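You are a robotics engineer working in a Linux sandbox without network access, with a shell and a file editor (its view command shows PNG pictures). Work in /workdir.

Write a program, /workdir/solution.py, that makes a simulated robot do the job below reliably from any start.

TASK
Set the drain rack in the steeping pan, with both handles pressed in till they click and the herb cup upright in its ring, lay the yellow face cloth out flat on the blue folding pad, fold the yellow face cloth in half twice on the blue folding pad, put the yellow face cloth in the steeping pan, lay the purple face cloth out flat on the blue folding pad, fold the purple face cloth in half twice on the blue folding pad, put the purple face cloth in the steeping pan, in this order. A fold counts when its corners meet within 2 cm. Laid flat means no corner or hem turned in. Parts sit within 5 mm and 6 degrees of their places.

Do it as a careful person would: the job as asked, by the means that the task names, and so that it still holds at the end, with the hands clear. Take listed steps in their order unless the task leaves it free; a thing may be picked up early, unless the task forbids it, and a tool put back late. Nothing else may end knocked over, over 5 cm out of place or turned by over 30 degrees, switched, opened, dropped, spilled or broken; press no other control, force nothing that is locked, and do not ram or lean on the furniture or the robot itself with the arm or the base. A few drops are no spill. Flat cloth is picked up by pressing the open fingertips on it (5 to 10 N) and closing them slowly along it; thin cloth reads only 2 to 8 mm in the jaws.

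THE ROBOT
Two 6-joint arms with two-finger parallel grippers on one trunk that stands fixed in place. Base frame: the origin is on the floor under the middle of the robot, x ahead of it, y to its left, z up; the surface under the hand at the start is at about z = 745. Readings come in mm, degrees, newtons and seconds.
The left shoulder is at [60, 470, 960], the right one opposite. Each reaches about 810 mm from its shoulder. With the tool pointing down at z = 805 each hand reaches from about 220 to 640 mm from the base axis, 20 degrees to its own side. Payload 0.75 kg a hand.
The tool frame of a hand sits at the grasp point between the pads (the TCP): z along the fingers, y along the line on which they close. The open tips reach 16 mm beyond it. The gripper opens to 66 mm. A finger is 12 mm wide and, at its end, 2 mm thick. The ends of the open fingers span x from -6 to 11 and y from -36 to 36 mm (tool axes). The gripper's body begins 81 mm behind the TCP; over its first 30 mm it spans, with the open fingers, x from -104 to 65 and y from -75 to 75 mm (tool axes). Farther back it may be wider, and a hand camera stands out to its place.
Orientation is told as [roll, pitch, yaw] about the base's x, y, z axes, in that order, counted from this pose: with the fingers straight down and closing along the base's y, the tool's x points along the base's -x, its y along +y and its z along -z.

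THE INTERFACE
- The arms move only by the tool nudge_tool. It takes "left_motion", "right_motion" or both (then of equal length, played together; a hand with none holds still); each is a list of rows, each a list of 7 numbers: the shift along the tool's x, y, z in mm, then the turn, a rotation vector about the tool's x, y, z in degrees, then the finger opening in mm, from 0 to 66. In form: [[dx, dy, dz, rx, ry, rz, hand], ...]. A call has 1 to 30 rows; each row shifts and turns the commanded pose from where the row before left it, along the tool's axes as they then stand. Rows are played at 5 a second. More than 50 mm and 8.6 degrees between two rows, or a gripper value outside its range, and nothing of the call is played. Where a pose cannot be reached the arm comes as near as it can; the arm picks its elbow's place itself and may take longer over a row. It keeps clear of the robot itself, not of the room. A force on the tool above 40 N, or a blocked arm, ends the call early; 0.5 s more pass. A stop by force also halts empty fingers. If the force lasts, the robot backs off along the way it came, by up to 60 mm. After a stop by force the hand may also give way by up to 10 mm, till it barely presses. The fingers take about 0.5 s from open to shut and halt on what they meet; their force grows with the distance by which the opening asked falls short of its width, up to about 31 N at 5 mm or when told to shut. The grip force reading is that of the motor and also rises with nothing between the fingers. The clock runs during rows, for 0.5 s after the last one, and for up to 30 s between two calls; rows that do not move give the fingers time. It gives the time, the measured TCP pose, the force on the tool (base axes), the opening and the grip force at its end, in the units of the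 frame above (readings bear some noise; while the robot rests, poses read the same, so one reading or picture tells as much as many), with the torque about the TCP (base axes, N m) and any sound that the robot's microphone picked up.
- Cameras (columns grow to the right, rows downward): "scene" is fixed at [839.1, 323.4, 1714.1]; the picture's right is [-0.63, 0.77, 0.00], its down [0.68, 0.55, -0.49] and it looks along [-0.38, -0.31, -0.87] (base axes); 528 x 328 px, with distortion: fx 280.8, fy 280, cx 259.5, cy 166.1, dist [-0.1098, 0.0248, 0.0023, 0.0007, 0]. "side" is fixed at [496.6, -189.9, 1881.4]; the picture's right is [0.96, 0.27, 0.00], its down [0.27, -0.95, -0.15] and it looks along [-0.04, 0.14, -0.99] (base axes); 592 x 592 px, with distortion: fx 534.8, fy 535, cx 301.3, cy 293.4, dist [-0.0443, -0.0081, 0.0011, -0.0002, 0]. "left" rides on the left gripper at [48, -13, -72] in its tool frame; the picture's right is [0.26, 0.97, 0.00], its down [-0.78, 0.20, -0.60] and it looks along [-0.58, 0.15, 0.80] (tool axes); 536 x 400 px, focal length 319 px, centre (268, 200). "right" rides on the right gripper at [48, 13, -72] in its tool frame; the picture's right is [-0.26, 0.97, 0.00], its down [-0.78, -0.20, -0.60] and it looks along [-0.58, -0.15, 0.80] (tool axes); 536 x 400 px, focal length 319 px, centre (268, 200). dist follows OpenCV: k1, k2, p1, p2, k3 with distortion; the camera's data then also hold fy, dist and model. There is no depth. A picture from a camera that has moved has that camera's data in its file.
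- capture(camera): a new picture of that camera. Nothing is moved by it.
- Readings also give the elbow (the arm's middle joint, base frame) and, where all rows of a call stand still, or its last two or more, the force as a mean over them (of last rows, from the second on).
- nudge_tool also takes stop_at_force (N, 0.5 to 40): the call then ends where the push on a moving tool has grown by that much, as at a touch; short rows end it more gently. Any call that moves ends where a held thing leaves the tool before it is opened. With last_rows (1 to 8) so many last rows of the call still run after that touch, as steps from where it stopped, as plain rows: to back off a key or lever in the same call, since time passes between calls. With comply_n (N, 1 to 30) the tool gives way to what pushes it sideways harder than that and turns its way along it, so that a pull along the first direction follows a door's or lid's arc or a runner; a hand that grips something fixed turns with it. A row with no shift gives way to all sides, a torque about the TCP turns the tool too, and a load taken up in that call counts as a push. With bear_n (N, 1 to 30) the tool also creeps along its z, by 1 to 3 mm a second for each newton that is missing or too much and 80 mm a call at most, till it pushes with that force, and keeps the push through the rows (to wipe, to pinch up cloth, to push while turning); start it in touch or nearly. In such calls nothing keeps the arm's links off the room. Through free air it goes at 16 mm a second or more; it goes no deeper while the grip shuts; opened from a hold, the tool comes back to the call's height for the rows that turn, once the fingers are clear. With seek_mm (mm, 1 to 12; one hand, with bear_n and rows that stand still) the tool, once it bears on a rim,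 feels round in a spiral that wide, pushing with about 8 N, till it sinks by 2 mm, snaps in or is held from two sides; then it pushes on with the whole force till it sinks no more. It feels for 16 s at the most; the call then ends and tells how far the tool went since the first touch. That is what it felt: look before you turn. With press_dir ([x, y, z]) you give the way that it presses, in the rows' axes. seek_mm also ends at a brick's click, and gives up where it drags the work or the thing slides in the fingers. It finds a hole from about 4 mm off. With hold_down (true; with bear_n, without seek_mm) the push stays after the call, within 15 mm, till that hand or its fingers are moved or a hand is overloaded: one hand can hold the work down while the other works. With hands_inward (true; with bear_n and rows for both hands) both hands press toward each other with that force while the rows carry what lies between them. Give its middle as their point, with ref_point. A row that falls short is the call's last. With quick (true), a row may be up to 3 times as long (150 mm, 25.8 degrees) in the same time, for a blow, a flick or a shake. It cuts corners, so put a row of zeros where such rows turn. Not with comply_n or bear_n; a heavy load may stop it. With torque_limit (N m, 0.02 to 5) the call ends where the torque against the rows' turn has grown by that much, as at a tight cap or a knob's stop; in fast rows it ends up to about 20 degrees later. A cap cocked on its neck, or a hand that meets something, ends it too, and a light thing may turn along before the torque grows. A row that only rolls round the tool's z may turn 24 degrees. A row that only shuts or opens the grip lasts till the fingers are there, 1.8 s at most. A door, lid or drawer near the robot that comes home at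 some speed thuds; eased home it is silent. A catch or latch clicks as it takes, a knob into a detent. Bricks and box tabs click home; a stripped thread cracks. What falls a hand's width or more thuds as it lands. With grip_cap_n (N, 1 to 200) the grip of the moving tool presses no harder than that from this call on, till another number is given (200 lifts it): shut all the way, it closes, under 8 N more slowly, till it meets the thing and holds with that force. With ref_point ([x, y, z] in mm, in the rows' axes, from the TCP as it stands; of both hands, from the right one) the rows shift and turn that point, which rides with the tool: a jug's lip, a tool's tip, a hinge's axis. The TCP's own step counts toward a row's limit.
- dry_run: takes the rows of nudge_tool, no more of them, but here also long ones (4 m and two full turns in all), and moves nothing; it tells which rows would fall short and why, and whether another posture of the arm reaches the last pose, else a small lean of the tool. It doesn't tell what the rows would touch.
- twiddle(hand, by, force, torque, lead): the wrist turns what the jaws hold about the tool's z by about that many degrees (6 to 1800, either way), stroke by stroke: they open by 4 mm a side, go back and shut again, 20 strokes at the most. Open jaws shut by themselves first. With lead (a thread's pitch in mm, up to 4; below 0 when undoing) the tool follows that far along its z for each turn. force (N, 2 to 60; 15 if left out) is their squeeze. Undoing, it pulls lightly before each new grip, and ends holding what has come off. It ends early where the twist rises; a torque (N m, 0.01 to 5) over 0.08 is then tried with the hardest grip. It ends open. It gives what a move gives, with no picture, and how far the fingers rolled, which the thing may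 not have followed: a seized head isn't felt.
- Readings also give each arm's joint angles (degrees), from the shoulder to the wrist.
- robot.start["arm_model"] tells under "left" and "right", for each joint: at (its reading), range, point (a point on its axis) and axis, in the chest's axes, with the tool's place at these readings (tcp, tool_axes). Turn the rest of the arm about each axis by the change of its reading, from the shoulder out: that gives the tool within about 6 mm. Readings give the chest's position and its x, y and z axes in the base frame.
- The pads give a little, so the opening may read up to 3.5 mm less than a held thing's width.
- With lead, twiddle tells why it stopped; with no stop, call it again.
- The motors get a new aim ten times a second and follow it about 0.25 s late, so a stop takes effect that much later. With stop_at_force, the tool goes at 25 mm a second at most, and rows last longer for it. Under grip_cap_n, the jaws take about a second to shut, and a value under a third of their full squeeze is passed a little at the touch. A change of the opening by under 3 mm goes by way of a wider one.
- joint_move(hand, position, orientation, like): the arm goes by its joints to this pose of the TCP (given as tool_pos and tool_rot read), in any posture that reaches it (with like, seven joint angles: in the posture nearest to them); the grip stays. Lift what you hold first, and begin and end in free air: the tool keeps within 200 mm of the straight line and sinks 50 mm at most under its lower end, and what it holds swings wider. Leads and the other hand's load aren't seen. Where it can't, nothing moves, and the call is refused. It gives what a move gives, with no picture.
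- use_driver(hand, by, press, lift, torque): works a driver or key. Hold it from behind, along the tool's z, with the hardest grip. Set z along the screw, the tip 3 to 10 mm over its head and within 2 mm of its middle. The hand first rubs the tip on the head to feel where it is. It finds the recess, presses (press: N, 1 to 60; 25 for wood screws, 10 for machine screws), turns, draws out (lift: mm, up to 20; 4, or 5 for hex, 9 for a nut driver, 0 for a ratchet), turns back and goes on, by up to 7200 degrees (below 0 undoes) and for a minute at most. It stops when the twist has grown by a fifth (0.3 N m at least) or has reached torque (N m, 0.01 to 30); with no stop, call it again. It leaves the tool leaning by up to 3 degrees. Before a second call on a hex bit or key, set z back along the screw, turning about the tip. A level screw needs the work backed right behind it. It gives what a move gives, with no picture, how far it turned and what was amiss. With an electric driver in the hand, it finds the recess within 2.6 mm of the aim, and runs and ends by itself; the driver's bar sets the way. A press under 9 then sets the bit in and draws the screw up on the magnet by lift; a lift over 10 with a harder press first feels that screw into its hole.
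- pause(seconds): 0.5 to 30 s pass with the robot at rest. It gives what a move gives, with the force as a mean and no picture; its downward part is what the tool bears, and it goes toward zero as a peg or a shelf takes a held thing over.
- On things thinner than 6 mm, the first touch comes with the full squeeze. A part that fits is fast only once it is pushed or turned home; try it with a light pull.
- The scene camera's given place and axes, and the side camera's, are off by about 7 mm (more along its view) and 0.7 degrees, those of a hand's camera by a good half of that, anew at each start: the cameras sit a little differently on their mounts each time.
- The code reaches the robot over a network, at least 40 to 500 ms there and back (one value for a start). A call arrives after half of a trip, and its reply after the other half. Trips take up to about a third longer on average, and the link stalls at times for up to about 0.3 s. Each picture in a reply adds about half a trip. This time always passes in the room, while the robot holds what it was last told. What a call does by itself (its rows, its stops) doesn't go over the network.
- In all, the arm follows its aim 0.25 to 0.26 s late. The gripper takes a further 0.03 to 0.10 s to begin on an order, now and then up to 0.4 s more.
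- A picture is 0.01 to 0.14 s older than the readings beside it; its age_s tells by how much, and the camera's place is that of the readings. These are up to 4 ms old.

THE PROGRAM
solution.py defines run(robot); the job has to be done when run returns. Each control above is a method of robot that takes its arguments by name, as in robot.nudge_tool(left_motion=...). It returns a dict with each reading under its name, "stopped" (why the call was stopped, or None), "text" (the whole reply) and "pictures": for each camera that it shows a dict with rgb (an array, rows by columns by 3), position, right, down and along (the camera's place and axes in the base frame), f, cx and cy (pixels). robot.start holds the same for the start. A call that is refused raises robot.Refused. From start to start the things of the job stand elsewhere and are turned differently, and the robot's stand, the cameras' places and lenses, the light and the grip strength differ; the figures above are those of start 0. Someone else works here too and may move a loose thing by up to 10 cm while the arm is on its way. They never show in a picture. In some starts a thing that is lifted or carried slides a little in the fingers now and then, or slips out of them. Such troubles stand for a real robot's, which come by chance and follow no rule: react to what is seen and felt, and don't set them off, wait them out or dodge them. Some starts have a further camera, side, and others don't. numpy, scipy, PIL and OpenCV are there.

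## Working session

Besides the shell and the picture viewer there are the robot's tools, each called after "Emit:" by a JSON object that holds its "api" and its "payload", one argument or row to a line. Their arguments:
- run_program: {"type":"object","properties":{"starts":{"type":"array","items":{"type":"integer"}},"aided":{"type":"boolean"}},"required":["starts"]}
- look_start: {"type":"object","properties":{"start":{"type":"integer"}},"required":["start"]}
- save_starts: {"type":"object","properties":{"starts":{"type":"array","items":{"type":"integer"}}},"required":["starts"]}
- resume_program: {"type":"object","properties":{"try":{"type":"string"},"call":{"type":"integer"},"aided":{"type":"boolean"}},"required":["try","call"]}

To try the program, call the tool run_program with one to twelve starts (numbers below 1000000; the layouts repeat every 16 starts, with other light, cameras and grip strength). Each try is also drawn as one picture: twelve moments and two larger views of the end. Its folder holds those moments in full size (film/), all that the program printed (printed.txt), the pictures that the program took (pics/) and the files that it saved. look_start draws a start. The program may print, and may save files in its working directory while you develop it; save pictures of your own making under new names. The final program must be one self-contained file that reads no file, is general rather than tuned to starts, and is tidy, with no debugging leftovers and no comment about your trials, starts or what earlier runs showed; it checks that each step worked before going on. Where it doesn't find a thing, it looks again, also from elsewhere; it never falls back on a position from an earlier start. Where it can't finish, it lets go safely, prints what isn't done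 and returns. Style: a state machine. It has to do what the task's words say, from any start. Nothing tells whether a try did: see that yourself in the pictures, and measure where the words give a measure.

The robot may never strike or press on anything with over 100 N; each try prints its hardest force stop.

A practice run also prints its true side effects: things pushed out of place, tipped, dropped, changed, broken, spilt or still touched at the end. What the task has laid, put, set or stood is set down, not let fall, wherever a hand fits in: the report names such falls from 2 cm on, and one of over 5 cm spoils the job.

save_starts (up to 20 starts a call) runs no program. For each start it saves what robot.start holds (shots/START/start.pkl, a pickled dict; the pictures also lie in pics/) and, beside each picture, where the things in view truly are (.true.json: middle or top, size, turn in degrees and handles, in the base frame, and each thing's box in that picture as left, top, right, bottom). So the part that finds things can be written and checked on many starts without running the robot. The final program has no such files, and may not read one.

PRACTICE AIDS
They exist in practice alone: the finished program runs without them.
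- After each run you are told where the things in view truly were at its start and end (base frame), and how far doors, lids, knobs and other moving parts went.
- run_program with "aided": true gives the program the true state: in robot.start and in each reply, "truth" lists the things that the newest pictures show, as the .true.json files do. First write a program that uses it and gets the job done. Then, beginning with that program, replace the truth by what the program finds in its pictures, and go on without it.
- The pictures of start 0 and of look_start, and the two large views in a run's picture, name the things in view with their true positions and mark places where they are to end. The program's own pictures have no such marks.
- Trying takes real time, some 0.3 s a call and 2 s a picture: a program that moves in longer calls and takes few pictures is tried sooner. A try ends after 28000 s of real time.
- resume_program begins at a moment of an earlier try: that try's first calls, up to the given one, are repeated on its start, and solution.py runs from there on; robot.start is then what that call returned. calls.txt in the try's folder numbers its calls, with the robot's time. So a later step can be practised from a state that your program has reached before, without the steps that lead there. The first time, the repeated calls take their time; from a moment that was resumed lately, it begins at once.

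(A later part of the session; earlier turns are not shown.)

```bash
cd /workdir; ls; wc -l src/*.py exp/ch.py exp/c8.py exp/hook.py
```

```text
__pycache__
cl
dev.py
dv.py
ex.sh
exp
fake.py
lg
pics
py
runs
shots
solution.py
src
start0
tmp
   119 src/10_base.py
    54 src/20_kin.py
   224 src/25_body.py
   153 src/30_rack_vision.py
    75 src/35_colour.py
   106 src/40_calib.py
   171 src/45_parts.py
    46 src/50_grasp.py
   295 src/60_assembly.py
   126 src/70_cloth_vision.py
    42 src/72_weave.py
   485 src/75_cloth.py
    58 exp/ch.py
    38 exp/c8.py
   118 exp/hook.py
  2110 total
```

```bash
cd /workdir; cat src/75_cloth.py
```

```text
# ---------------------------------------------------------------- pinching and carrying a cloth

LAYER, FLAP = 6.0, 26.0
STRAIGHT_UP = (np.zeros(3), 0)


def at_tips(point, R):
    return Pose(point - R @ TIP_MIDDLE, R)


def holding(hand, point, azimuth, lean=10.0):
    """The shut fingertips at a point, leant away from the shoulder by at least so much and as far as reach asks."""
    twist = wrap(azimuth - bearing(point - hand.shoulder))
    lean = min(lean, 0.28 * (norm((point - hand.shoulder)[:2]) - 200))
    steepest = min(38 + 0.4 * max(point[2] - PAD_Z - 10, 0), 68)
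    while True:
        pose = at_tips(point, hand.aim(point, lean, 0, twist))
        if hand.stretch(pose) < LONGEST - 20 or lean >= steepest:
            return pose
        lean += 2


def laying(point, azimuth, way, roll, lean=10.0):
    """The shut fingertips at a point, pointing back against a level way by roll degrees."""
    return at_tips(point, turn(np.cross(UP, way) * roll) @ tilted(azimuth, lean))


def turnover(start, end, rise):
    """Points over which a hem is turned; they end in a shallow glide, which keeps the upper layer taut."""
    span = end - level(start, end[2])
    return [end - span * (1 - share) + UP * rise * height
            for share, height in ((0.08, 0.6), (0.25, 1), (0.45, 1), (0.68, 0.5), (0.85, 0.17), (1, 0))]


def holds(hand):
    return hand.asked < 1 and hand.opening > 0.7


def easiest_lean(hand, pose_for):
    """The cost and the pose of the lean that strains the arm least."""
    options = []
    for lean in range(-20, 39, 4):
        pose = pose_for(lean)
        strain = hand.stretch(pose) - LONGEST
        options.append((0.25 * abs(lean - 12) + 0.5 * max(strain + 40, 0) + 20 * max(strain + 4, 0), lean, pose))
    return min(options, key=lambda option: option[0])


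class Pinch:
    """A way to take up cloth: the outer fingertip stands at a point, the inner one a span farther in and raised by a roll."""

    def __init__(self, hand, point, inward, span, roll, press):
        across = np.cross(inward, UP)
        self.hand, self.inward, self.span, self.press = hand, inward, span, press
        self.azimuth = bearing(across * np.sign(across @ (point - hand.shoulder)))
        outer_tip = vec(FINGER_TIP[0], -np.sign(heading(self.azimuth + 90) @ inward) * span / 2, FINGER_TIP[2])

        def pose_for(lean):
            R = turn(across * roll) @ tilted(self.azimuth, lean)
            return Pose(point - R @ outer_tip, R)

        self.cost, self.lean, self.pose = easiest_lean(hand, pose_for)
        self.spot = self.pose.apply(TIP_MIDDLE)


class CornerPinch(Pinch):
    """A pinch beside a corner, with the outer fingertip so far inside the outline; below zero it stands beyond the hem."""

    def __init__(self, hand, patch, corner, azimuth, span, inside, z):
        over_hem = inside < 0
        across, inward = heading(azimuth), heading(azimuth + 90)
        inward = -inward * np.sign(inward @ corner.outward)
        spots = patch.cells[np.linalg.norm(patch.cells - corner.point, axis=1) < 66 + inside]
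        outer, inner = (np.array([patch.depth(spots + side * span / 2 * inward + edge * across) for edge in (-5, 5)]) for side in (-1, 1))
        if over_hem:
            footing = np.minimum(inner.min(0), 10) - np.abs(outer.max(0) - inside)
        else:
            footing = np.minimum(np.minimum(inner, outer).min(0), inside)
        best = np.argmax(2 * footing - np.linalg.norm(spots - corner.point, axis=1))
        super().__init__(hand, level(spots[best], z) - span / 2 * inward, inward, span, 5 * over_hem, 6.0)
        self.corner, self.over_hem = corner, over_hem
        self.anchor = self.spot if over_hem else self.spot + inward * span / 2
        self.tab = FLAP if over_hem else (self.anchor - corner.point) @ inward


class Laundry:
    """Lays a cloth out, folds it and puts it in the pan."""

    def __init__(self, body, pad, colour, shelf, posts):
        self.body, self.pad, self.colour, self.shelf, self.posts = body, pad, colour, shelf, posts
        self.place, self.patch, self.pictures, self.hung, self.layered = None, None, {}, 0.0, False
        self.hangs, self.misses, self.best, self.idle, self.dice = 0, 0, 0.0, 0, np.random.default_rng(0)
        self.dropped = pad.p

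    def ground(self, point):
        """The height of what the cloth lies on."""
        if np.all(np.abs(self.shelf.inverse().apply(point)[:2]) < RIM_INNER):
            return self.shelf.p[2]
        return PAD_Z if np.all(np.abs(self.pad.inverse().apply(point)[:2]) < PAD_HALF) else TABLE_Z

    def rough_place(self):
        patch = Patch([self.body.look(name) for name in self.body.fixed[-1:]], self.colour, 765)
        return patch.middle if patch.found else None

    def inspect(self):
        """Look from above until the cloth's whole outline has been seen."""
        body, pictures = self.body, []
        target = self.rough_place() if self.place is None else self.place
        for attempt in range(4):
            if target is None:
                break
            near = [hand for hand in body.hands if norm((target - hand.shoulder)[:2]) < 800]
            ways = {hand: [parked(hand)] for hand in body.hands}
            for hand in near:
                lean = np.clip((norm((target - hand.shoulder)[:2]) - 520) / 7, -28, 14)
                ways[hand] = [hand.viewpoint(level(target, PAD_Z), 480 if len(near) > 1 else 400, lean, 0, (0, 25, -25, 0)[attempt])]
            body.travel(ways, speed=220, spin=38, opening=OPEN)
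            self.pictures = {hand: body.look(hand) for hand in near}
            pictures += self.pictures.values()
            patch = Patch(pictures, self.colour)
            if attempt == 0 and self.patch is not None:
                self.check_fingers(patch)
            if patch.found and (len(patch.unseen) < 6 or attempt == 3):
                self.patch, self.place = patch, patch.middle
                return patch
            target = (patch.middle + patch.unseen.mean(0)) / 2 if patch.found else self.rough_place()
        self.place = None
        raise Setback(f"the {self.colour} cloth was not seen")

    def check_fingers(self, patch):
        """If the cloth has stayed on a fingertip, get it off."""
        scene = self.body.look("scene")
        for hand, own in self.pictures.items():
            cells = hand.tips + np.mgrid[-60:61:10, -60:61:10, -130:-19:10].reshape(3, -1).T[None]
            seen = np.minimum(*(sample(colour_field(picture, self.colour), picture.project(cells)) for picture in (own, scene))) > 0
            if (seen & (patch.depth(scene.at_height(scene.project(cells), CLOTH_Z)) < -40)).sum() > 25:
                self.pull_free(hand)
                raise Setback(f"the {self.colour} cloth stayed on a fingertip")

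    def pull_free(self, hand):
        """Trail the cloth over the pad, hold it down with the other hand, and draw this one away."""
        body, other, azimuth = self.body, self.body.other(hand), -hand.sign * 90
        start, pin, end = (vec(410, hand.sign * y, PAD_Z + z) for y, z in ((-110, 270), (-45, 10), (140, 20)))
        body.travel({hand: [holding(hand, vec(380, hand.sign * 100, PAD_Z + 370), azimuth, 35)], other: [parked(other)]})
        body.go(hand, holding(hand, start, azimuth, 35), holding(hand, end, azimuth, 30), speed=130)
        pressing = holding(other, pin, -azimuth, 25)
        body.go(other, pressing.shifted(UP * 70), pressing, speed=120, opening=30, free=False)
        self.bear_down({other: pressing}, {other: 9})
        body.go(hand, hand.pose.shifted(vec(0, hand.sign * 150, 90)), speed=70, free=False)
        body.go(other, other.pose.shifted(UP * 90), speed=120)
        self.place, self.hung = pin, 0.0

    def allows(self, plan):
        return plan.cost < 200 and plan.hand.margin(plan.pose) > 0 and clearance(plan.pose.shifted(UP * 12), plan.span, np.add(self.posts, (0, 0, 12, 0))) > -3

    def pinches(self, hand, corner, liking):
        """The pinches that a hand can make at a corner, the best first; after misses, of the other kind and turned otherwise."""
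        outward, plans = bearing(corner.point - hand.shoulder), []
        if norm((corner.point - hand.shoulder)[:2]) > 740:
            return []
        span, inside = min(44 + 4 * self.misses, 56), 18 if self.layered else (-6, 5)[self.misses % 2]
        for twist in range(-85, 86, 10):
            plan = CornerPinch(hand, self.patch, corner, outward + twist, span, inside, max(self.ground(corner.point), PAD_Z))
            plan.cost += liking(plan.azimuth) + 0.05 * abs(twist) + self.dice.uniform(0, 8 * self.misses)
            plans.append(plan)
        return sorted(filter(self.allows, plans), key=lambda plan: plan.cost)

    def pinch_pair(self, left, right):
        """Pinches at two corners for both hands at once, closing across the line between them; None if there are none."""
        toward = bearing(right.point - left.point)
        plans = [self.pinches(hand, corner, lambda azimuth: 0.5 * abs(wrap(azimuth - wish)))[:8]
                 for hand, corner, wish in zip(self.body.hands, (left, right), (toward, toward + 180))]
        for pair in sorted(itertools.product(*plans), key=lambda pair: pair[0].cost + pair[1].cost):
            if self.body.gap({plan.hand: plan.pose for plan in pair}) > 20:
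                return pair
        return None

    def bear_down(self, aims, presses):
        """Go down until each hand stays behind its aim by its press, in mm."""
        downs = {hand: -UP - 0.7 * unit((aim.p - hand.shoulder) * (1, 1, 0)) for hand, aim in aims.items()}
        lacks = presses
        for _ in range(3):
            aims = {hand: aims[hand].shifted(lack * downs[hand]) for hand, lack in lacks.items()}
            if not aims or self.body.travel({hand: [aim] for hand, aim in aims.items()}, speed=40, free=False, ease=False):
                break
            lacks = {hand: presses[hand] - (hand.pose.p[2] - aim.p[2]) for hand, aim in aims.items()}
            lacks = {hand: lack for hand, lack in lacks.items() if lack > 2.5}

    def pinch(self, *plans):
        """Press the open fingertips down, shut them slowly, and lift a little."""
        body = self.body
        high = 16 if self.patch.area < 0.45 * SIDE ** 2 and isinstance(plans[0], CornerPinch) else 6
        ways = {hand: [parked(hand)] * 2 for hand in body.hands}
        ways.update({plan.hand: [plan.pose.shifted(UP * 70), plan.pose.shifted(UP * (high + 14))] for plan in plans})
        body.travel(ways, speed=200, spin=38, opening=plans[0].span)
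        body.travel({plan.hand: [plan.pose.shifted(UP * high)] for plan in plans}, speed=60, free=False)
        aims = {}
        for plan in plans:
            off = plan.hand.tips - plan.spot
            top = max(min(self.ground(plan.spot) - PAD_Z, 0), off[2] - high - 3)
            aims[plan.hand] = plan.pose.shifted(UP * top - off * (0.5, 0.5, 0) * (top <= 0))
        for share in (1.0, 0.7, 0.4):
            self.bear_down(aims, {plan.hand: plan.press * share for plan in plans})
            self.pressed = {plan.hand: (plan.hand.tips - plan.spot, plan.hand.force) for plan in plans}
            steps = [*np.linspace(1, 0, round(max(hand.asked for hand in aims) / 5.5) + 2)[1:], 0, 0]
            if not body.play({hand: [hand.row_to(hand.command.shifted(-0.1 * UP), width) for width in np.multiply(steps, hand.asked)] for hand in aims}):
                break
            for hand in aims:
                hand.asked, aims[hand] = hand.opening, hand.pose
        else:
            body.grip(aims, 0, 1.0)
        self.shut_at = {hand: hand.tips for hand in aims}
        body.travel({hand: [hand.pose.shifted(UP * 22)] for hand in aims}, speed=70, free=False, ease=False)
        self.misses = 0 if all(map(holds, aims)) else self.misses + 1
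        if self.misses:
            raise Setback("the pinch caught no cloth")
        self.layered = False

    def carry(self, ways, **options):
        """Move with the cloth; a stop that leaves it in the fingers is tried once more."""
        if self.body.travel(ways, **options) and all(map(holds, ways)):
            ahead = min(int(np.argmin([norm(pose.p - hand.pose.p) for pose in way])) for hand, way in ways.items())
            self.body.travel({hand: way[ahead:] for hand, way in ways.items()}, **dict(options, speed=70, spin=20))
        if not all(map(holds, ways)):
            raise Setback("the cloth slipped out of the fingers")

    def let_go(self, exits, width=58.0):
        """Open the hands and rise. An exit tells the level way to leave by, and which finger stays: 1 the rear one, -1 the front one."""
        rows, widths = {}, np.linspace(0, width, 5)[1:]
        for hand, (way, still) in exits.items():
            closing = hand.pose.R[:, 1] * np.sign(hand.pose.R[:, 1] @ way) * still
            poses = [hand.pose.shifted(closing * max(each - hand.opening, 0) / 2 + UP * 0.2 * step) for step, each in enumerate(widths)]
            poses += [poses[-1].shifted(way * share + UP * rise) for share, rise in ((0.33, 3), (0.67, 7), (1, 14), (1.1, 40), (1.1, 70), (1.1, 100))]
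            commands = hand.commands([hand.within_reach(pose) for pose in poses], False)
            rows[hand] = [hand.row_to(command, each) for command, each in zip(commands, [*widths, *[width] * 6])]
        if self.body.play(rows):
            self.body.grip(exits, width, 0.4)
            self.body.travel({hand: [hand.pose.shifted(UP * 90)] for hand in exits}, speed=130, ease=False)

    def recover(self):
        """After a setback: lower whatever is still held, and let go."""
        held = {hand: level(hand.tips, PAD_Z + 25) for hand in self.body.hands if holds(hand)}
        ways = {hand: [holding(hand, point, bearing(point - hand.shoulder))] for hand, point in held.items() if hand.tips[2] > point[2] + 15}
        if ways:
            self.body.travel(ways, speed=120, free=False)
        low = {hand: STRAIGHT_UP for hand in self.body.hands if hand.tips[2] < PAD_Z + 120 or hand.asked < 20}
        if low:
            self.let_go(low)
        self.place = np.mean(list(held.values()), 0) if ways else self.place

    # ---- laying it out

    def hang(self):
        """Let the cloth hang from one corner and trail it out over the pad, away from the pan."""
        body, options = self.body, []
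        for corner in self.patch.corners:
            far = norm(corner.point - self.patch.middle)
            for hand in body.hands:
                plans = self.pinches(hand, corner, lambda azimuth: 0.15 * abs(abs(wrap(azimuth + 90 - bearing(corner.outward), 180)) - 45))
                if plans:
                    keen = 60 * corner.neatness + 0.3 * far - 0.2 * corner.angle - 0.3 * plans[0].cost + self.dice.uniform(0, 15 * self.misses)
                    if self.layered:
                        keen -= corner.point[0] + corner.point[1]
                    elif self.hung:
                        keen += 0.2 * norm(corner.point - self.dropped)
                    options.append((keen + 100 * hand.sign, len(options), plans[0]))
        if not options:
            raise Setback(f"the {self.colour} cloth is out of reach")
        plan = max(options)[2]
        hand, other = plan.hand, body.other(plan.hand)
        self.pinch(plan)
        azimuth = -hand.sign * (15, 85)[self.hangs % 2]
        top = vec(self.pad.p[0] - 40, hand.sign * 20, PAD_Z + 420)
        self.hangs += 1
        self.carry({hand: [hand.pose.shifted(UP * 80), holding(hand, level(hand.tips, PAD_Z + 330), azimuth, 35), holding(hand, top, azimuth, 45)]},
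                   speed=220, spin=38)
        body.go(other, other.viewpoint(top - UP * 250, 480, 38), speed=220, spin=38, opening=OPEN)
        self.hung = self.measure(hand, other)
        start = vec(top[0], self.pad.p[1] - 95, PAD_Z + self.hung + 20)
        end = vec(top[0], start[1] + self.hung + 70 if hand is body.left else 130, PAD_Z + 14)
        body.go(other, parked(other), speed=220, spin=38)
        self.carry({hand: [holding(hand, start, azimuth, 30), holding(hand, end + (0, -30, 12), azimuth, 20), holding(hand, end, azimuth, 20)]},
                   speed=150)
        self.let_go({hand: self.exit_for(plan, azimuth, vec(0, 1, 0))})
        self.place, self.dropped = end - (0, self.hung / 2, 0), end

    def measure(self, hand, other):
        return float(np.clip(hanging_length(self.body.look(other), self.colour, hand.tips), 120, 390))

    @staticmethod
    def exit_for(plan, azimuth, way):
        """A long tab that points backward, when the hand draws the cloth along a way, is stroked out."""
        backward = turn(UP * (azimuth - plan.azimuth)) @ plan.inward @ way > 0.7
        return (28 * way, 1) if backward and not plan.over_hem else STRAIGHT_UP

    def choose_pair(self):
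        """The two pinches that are most likely to be at the ends of one hem."""
        patch, options = self.patch, []
        for left, right in itertools.permutations(patch.corners, 2):
            length, slant = norm(left.point - right.point), abs(wrap(bearing(left.point - right.point) - 90))
            if 0.72 * SIDE < length < 1.2 * SIDE and slant < 105:
                score = left.neatness + right.neatness + math.exp(-((length - SIDE) / 35) ** 2) + math.exp(-(patch.stray(left, right) / 30) ** 2)
                farther = np.cross(left.point - right.point, patch.middle - left.point)[2] > 0
                score += 0.4 * (farther != self.layered) + slant / (120 if self.idle == 2 and patch.area > 0.8 * SIDE ** 2 else -160)
                options.append((score + self.dice.uniform(0, 0.4 * self.misses), len(options), left, right))
        for score, _, left, right in sorted(options, reverse=True)[:5]:
            pair = self.pinch_pair(left, right) if score > 0.7 else None
            if pair:
                return pair
        return None

    def spread(self, pair):
        """Lift the cloth by two corners, and draw it onto the pad from the far side."""
        line = pair[0].corner.point - pair[1].corner.point
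        width = (pair[0].anchor - pair[1].anchor) @ unit(line) + np.clip(SIDE - norm(line), 0, 20) + 2
        middle = self.pad.p[1] + np.clip(15 - self.pad.p[1], 0 if self.patch.area > 0.7 * SIDE ** 2 else 20, 25)
        hem = np.clip(300, self.pad.p[0] - PAD_HALF[0] + 16, self.pad.p[0] - PAD_HALF[0] + 30)
        drop = SIDE - np.mean([plan.tab for plan in pair])
        self.pinch(*pair)
        self.hung = 0.0
        lifts, draws, exits = {}, {}, {}
        for plan in pair:
            hand, azimuth = plan.hand, -plan.hand.sign * 90
            exits[hand] = self.exit_for(plan, azimuth, vec(-1, 0, 0))
            end = vec(hem + np.clip(plan.tab, FLAP, 40), middle + hand.sign * width / 2, PAD_Z + 13)
            lifts[hand] = [hand.pose.shifted(UP * 50), holding(hand, vec(440, end[1], PAD_Z + drop + 70), azimuth, 35),
                           holding(hand, vec(hem + SIDE + 55, end[1], PAD_Z + drop + 25), azimuth, 35)]
            draws[hand] = [holding(hand, end + step, azimuth, 20) for step in ((30, 0, 16), (0, 0, 0))]
        self.carry(lifts, speed=190, spin=36)
        self.carry(draws, speed=130)
        self.let_go(exits)
        self.place = vec(hem + SIDE / 2, middle, PAD_Z)

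    def on_pad(self):
        return np.all(np.abs(self.pad.inverse().apply(self.patch.rim)[:, :2]) < PAD_HALF + 3)

    def laid_out(self):
        """True if the cloth lies flat on the pad, and square enough to the robot for folding."""
        if not (self.patch.lies_flat() and self.on_pad()):
            return False
        _, far_right, far_left, _ = self.patch.quad()
        return abs(wrap(bearing(far_left.point - far_right.point) - 90)) < 12

    def start_over(self):
        """Have the folds undone, by taking up the uppermost layer alone."""
        self.layered, self.best, self.idle = True, 0.0, 0

    def work_open(self):
        """One more move toward a flat cloth: a spread while spreads make headway, else a hang."""
        share = self.patch.area / SIDE ** 2
        if not self.misses:
            self.idle = 0 if share > self.best + (0.04 if share < 0.8 else 0.01) else self.idle + 1
            self.best = max(self.best, share)
        ready = self.hung > 1.08 * SIDE or (share > 0.44 and self.idle < 3 + 2 * (share > 0.8) and (self.hangs or self.layered or share > 0.6))
        pair = self.choose_pair() if ready and self.misses < 4 else None
        if pair:
            self.spread(pair)
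        else:
            self.best = 0.0
            self.hang()

    # ---- folding it

    f1_span, f1_roll, f1_high, f1_aside, f1_slide, f1_inset, f1_rise = 44.0, 12.0, 19.0, -10.0, 3.0, 16.0, 55.0

    def set_down(self, ways, exits):
        self.carry(ways, speed=90, spin=30, free=False)
        self.body.settle({hand: way[-1] for hand, way in ways.items()}, 1.5, 2)
        self.let_go(exits)

    def hem_pinch(self, hand, corner, along, inward):
        """A pinch over a straight hem beside its corner, as square to the hem as reach allows."""
        plans = []
        for skew, roll in itertools.product(range(0, 41, 5), (self.f1_roll, 5.0)):
            way = math.cos(math.radians(skew)) * inward + math.sin(math.radians(skew)) * along
            gap = 6 + 0.1 * skew
            plan = Pinch(hand, level(corner, PAD_Z) + (self.f1_inset - 0.2 * skew) * along - gap * way, way, self.f1_span, roll, 5.5)
            plan.cost += 0.6 * skew - 2 * roll
            plan.skew, plan.roll = skew, roll
            plans.append(plan)
        best = min(filter(self.allows, plans), key=lambda plan: plan.cost, default=None)
        if best is None:
            raise Setback("the far corners are out of reach")
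        return best

    def fold_once(self):
        """Lay the far hem on the near one, a little toward the right: the second fold takes that up again."""
        body = self.body
        near_right, far_right, far_left, near_left = flat = [corner.point for corner in self.patch.quad()]
        leftward = unit(near_left + far_left - near_right - far_right)
        back = np.cross(UP, leftward)
        corners = ((body.left, far_left, near_left), (body.right, far_right, near_right))
        plans = [self.hem_pinch(hand, far, -hand.sign * leftward, back) for hand, far, _ in corners]
        body.travel({hand: [hand.viewpoint(far + 30 * (back - hand.sign * leftward), 270, 10)] for hand, far, _ in corners}, speed=220, spin=38)
        pictures = [*self.pictures.values(), *map(body.look, body.hands)]
        self.swatches = {k: Swatch(pictures, self.colour, flat[k], np.array([unit(flat[j] - flat[k]) for j in (k ^ 1, 3 - k)])) for k in (1, 2, 3)}
        self.corners, self.axes = [point - back * self.f1_slide for point in flat], np.array([-back, leftward])
        self.pinch(*plans)
        ways, aside = {}, (near_left + near_right - far_left - far_right) @ leftward / 2 + self.f1_aside
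        for plan, (hand, _, near) in zip(plans, corners):
            shut = self.shut_at[hand]
            end = shut + back * ((near - shut) @ back - self.f1_slide - FLAP) + leftward * (aside + hand.sign)
            points = turnover(shut, level(end, PAD_Z + self.f1_high), self.f1_rise)
            square = bearing(-hand.sign * leftward)
            azimuths = square + wrap(plan.azimuth - square) * vec(1, 0.6, 0.2, 0, 0, 0)
            ways[hand] = [holding(hand, point, azimuth, 20) for point, azimuth in zip(points, azimuths)]
        self.set_down(ways, {hand: STRAIGHT_UP for hand in ways})
        self.place = (near_left + near_right) / 2 - back * SIDE / 4

    def first_gaps(self):
        """How far the two upper corners lie off the lower ones, away from the robot and leftward; None if they do not show."""
        for upper, lower, side in ((1, 0, 1), (2, 3, -1)):
            guess = level(self.corners[lower], CLOTH_Z + LAYER + 2)
            self.corners[upper] = self.swatches[upper].find(self.pictures.values(), guess, self.axes * [[1], [side]])
            if self.corners[upper] is None:
                return None
        self.gaps = np.array([self.axes @ (self.corners[upper] - self.corners[lower]) for upper, lower in ((1, 0), (2, 3))])
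        return self.gaps

    def edge_point(self, a, b, share):
        """The point of the outline at a share of the way from one corner to the next, and the way inward from there."""
        along = unit(b.point - a.point)
        inward, point = np.cross(UP, along), a.point + share * (b.point - a.point)
        offsets = self.patch.rim - point
        beside = (np.abs(offsets @ along) < 8) & (np.abs(offsets @ inward) < 40)
        return level(point + inward * (offsets[beside] @ inward).min(initial=20), PAD_Z), inward

    f2_span, f2_roll, f2_gap, f2_press, f2_share, f2_high, f2_flap, f2_rise = 54.0, 30.0, 4.0, 5.0, 0.45, 30.0, 22.0, 55.0

    def fold_twice(self):
        """Draw the strip to where the left hand reaches all of it, and lay its left end on the right one."""
        body, hand, quad = self.body, self.body.left, self.patch.quad()
        point, inward = self.edge_point(quad[2], quad[3], 1 - self.f2_share)
        plan = Pinch(hand, point - self.f2_gap * inward, inward, self.f2_span, self.f2_roll, self.f2_press)
        self.pinch(plan)
        shut, (away, leftward) = self.shut_at[hand], self.axes
        beside = (shut - self.corners[3]) @ away
        draw = leftward * np.clip(-85 - self.corners[1][1], 0, 130)
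        self.carry({hand: [at_tips(shut + draw + UP * 24, plan.pose.R)]}, speed=70, free=False)
        body.go(body.right, body.right.viewpoint(self.corners[1] + draw + (25, 25, 0), 300, -5), speed=220, spin=38)
        fixed = self.swatches[1].find([body.look(body.right)], self.corners[1] + draw, self.axes)
        body.go(body.right, parked(body.right), speed=220, spin=38)
        self.corners[1] = fixed = self.corners[1] + draw if fixed is None else fixed
        end = level(fixed + away * (beside - self.gaps[:, 0].mean()) + leftward * (10 + self.f2_flap), PAD_Z + self.f2_high)
        poses = []
        for point in turnover(shut + draw, end, self.f2_rise):
            options = [laying(point, bearing(away), -leftward, -roll, 20) for roll in range(10, 57, 2)]
            poses.append(next((pose for pose in options if hand.stretch(pose) < LONGEST - 12), options[-1]))
        self.set_down({hand: poses}, {hand: (-leftward, 1)})
        self.place = fixed + (away + leftward) * SIDE / 4

    def second_gap(self):
        """The greatest distance between two of the four corners; the inner layer stands out by what the outer one needs more."""
        top = self.swatches[3].find(self.pictures.values(), level(self.corners[1], CLOTH_Z + 3 * LAYER), self.axes)
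        if top is None:
            return math.inf
        (right, shift), (left, _) = self.gaps + (0, 2)
        fixed, top = self.axes @ self.corners[1], self.axes @ top
        self.stack = corners = [fixed - (right, shift), fixed, top + (left, -math.pi * LAYER - shift), top]
        return max(norm(a - b) for a, b in itertools.combinations(corners, 2))

    # ---- putting it in the pan

    st_span, st_roll, st_gap, st_press, st_share, st_high, st_lay, st_carry = 66.0, 24.0, 6.0, 3.5, 0.4, 20.0, 24.0, 24.0

    def stow(self):
        """Take the folded cloth by its open end and lay it on the rack."""
        hand, quad = self.body.right, self.patch.quad()
        point, inward = self.edge_point(quad[0], quad[1], self.st_share)
        plan = Pinch(hand, point - self.st_gap * inward, inward, self.st_span, self.st_roll, self.st_press)
        self.pinch(plan)
        middle = np.mean([corner.point for corner in quad], 0)
        swing = turn(UP * wrap(bearing(self.shelf.R[:, 0]) - plan.azimuth, 90))
        floor, way = self.shelf.p, swing @ inward
        last = floor + swing @ ((plan.spot - middle) * (1, 1, 0)) + way * 8 + UP * self.st_high
        drop, high = SIDE / 2 - 15, PAD_Z + SIDE / 2 + 110
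        first = level(last + way * 105, floor[2])
        hanging, lying = (turn(np.cross(inward, UP) * (roll - self.st_roll)) @ plan.pose.R for roll in (self.st_carry, self.st_lay))
        self.carry({hand: [at_tips(level(hand.tips + inward * 25, PAD_Z + drop), hanging), at_tips(level(hand.tips + inward * 35, high), hanging),
                           at_tips(level(first, high), swing @ hanging), at_tips(first + UP * (drop + 15), swing @ hanging)]}, speed=110)
        self.carry({hand: [at_tips(level(last + way * 45, floor[2] + 0.6 * drop), swing @ hanging), at_tips(last, swing @ lying)]}, speed=70, free=False)
        self.let_go({hand: STRAIGHT_UP}, 62)
        self.place = floor
```

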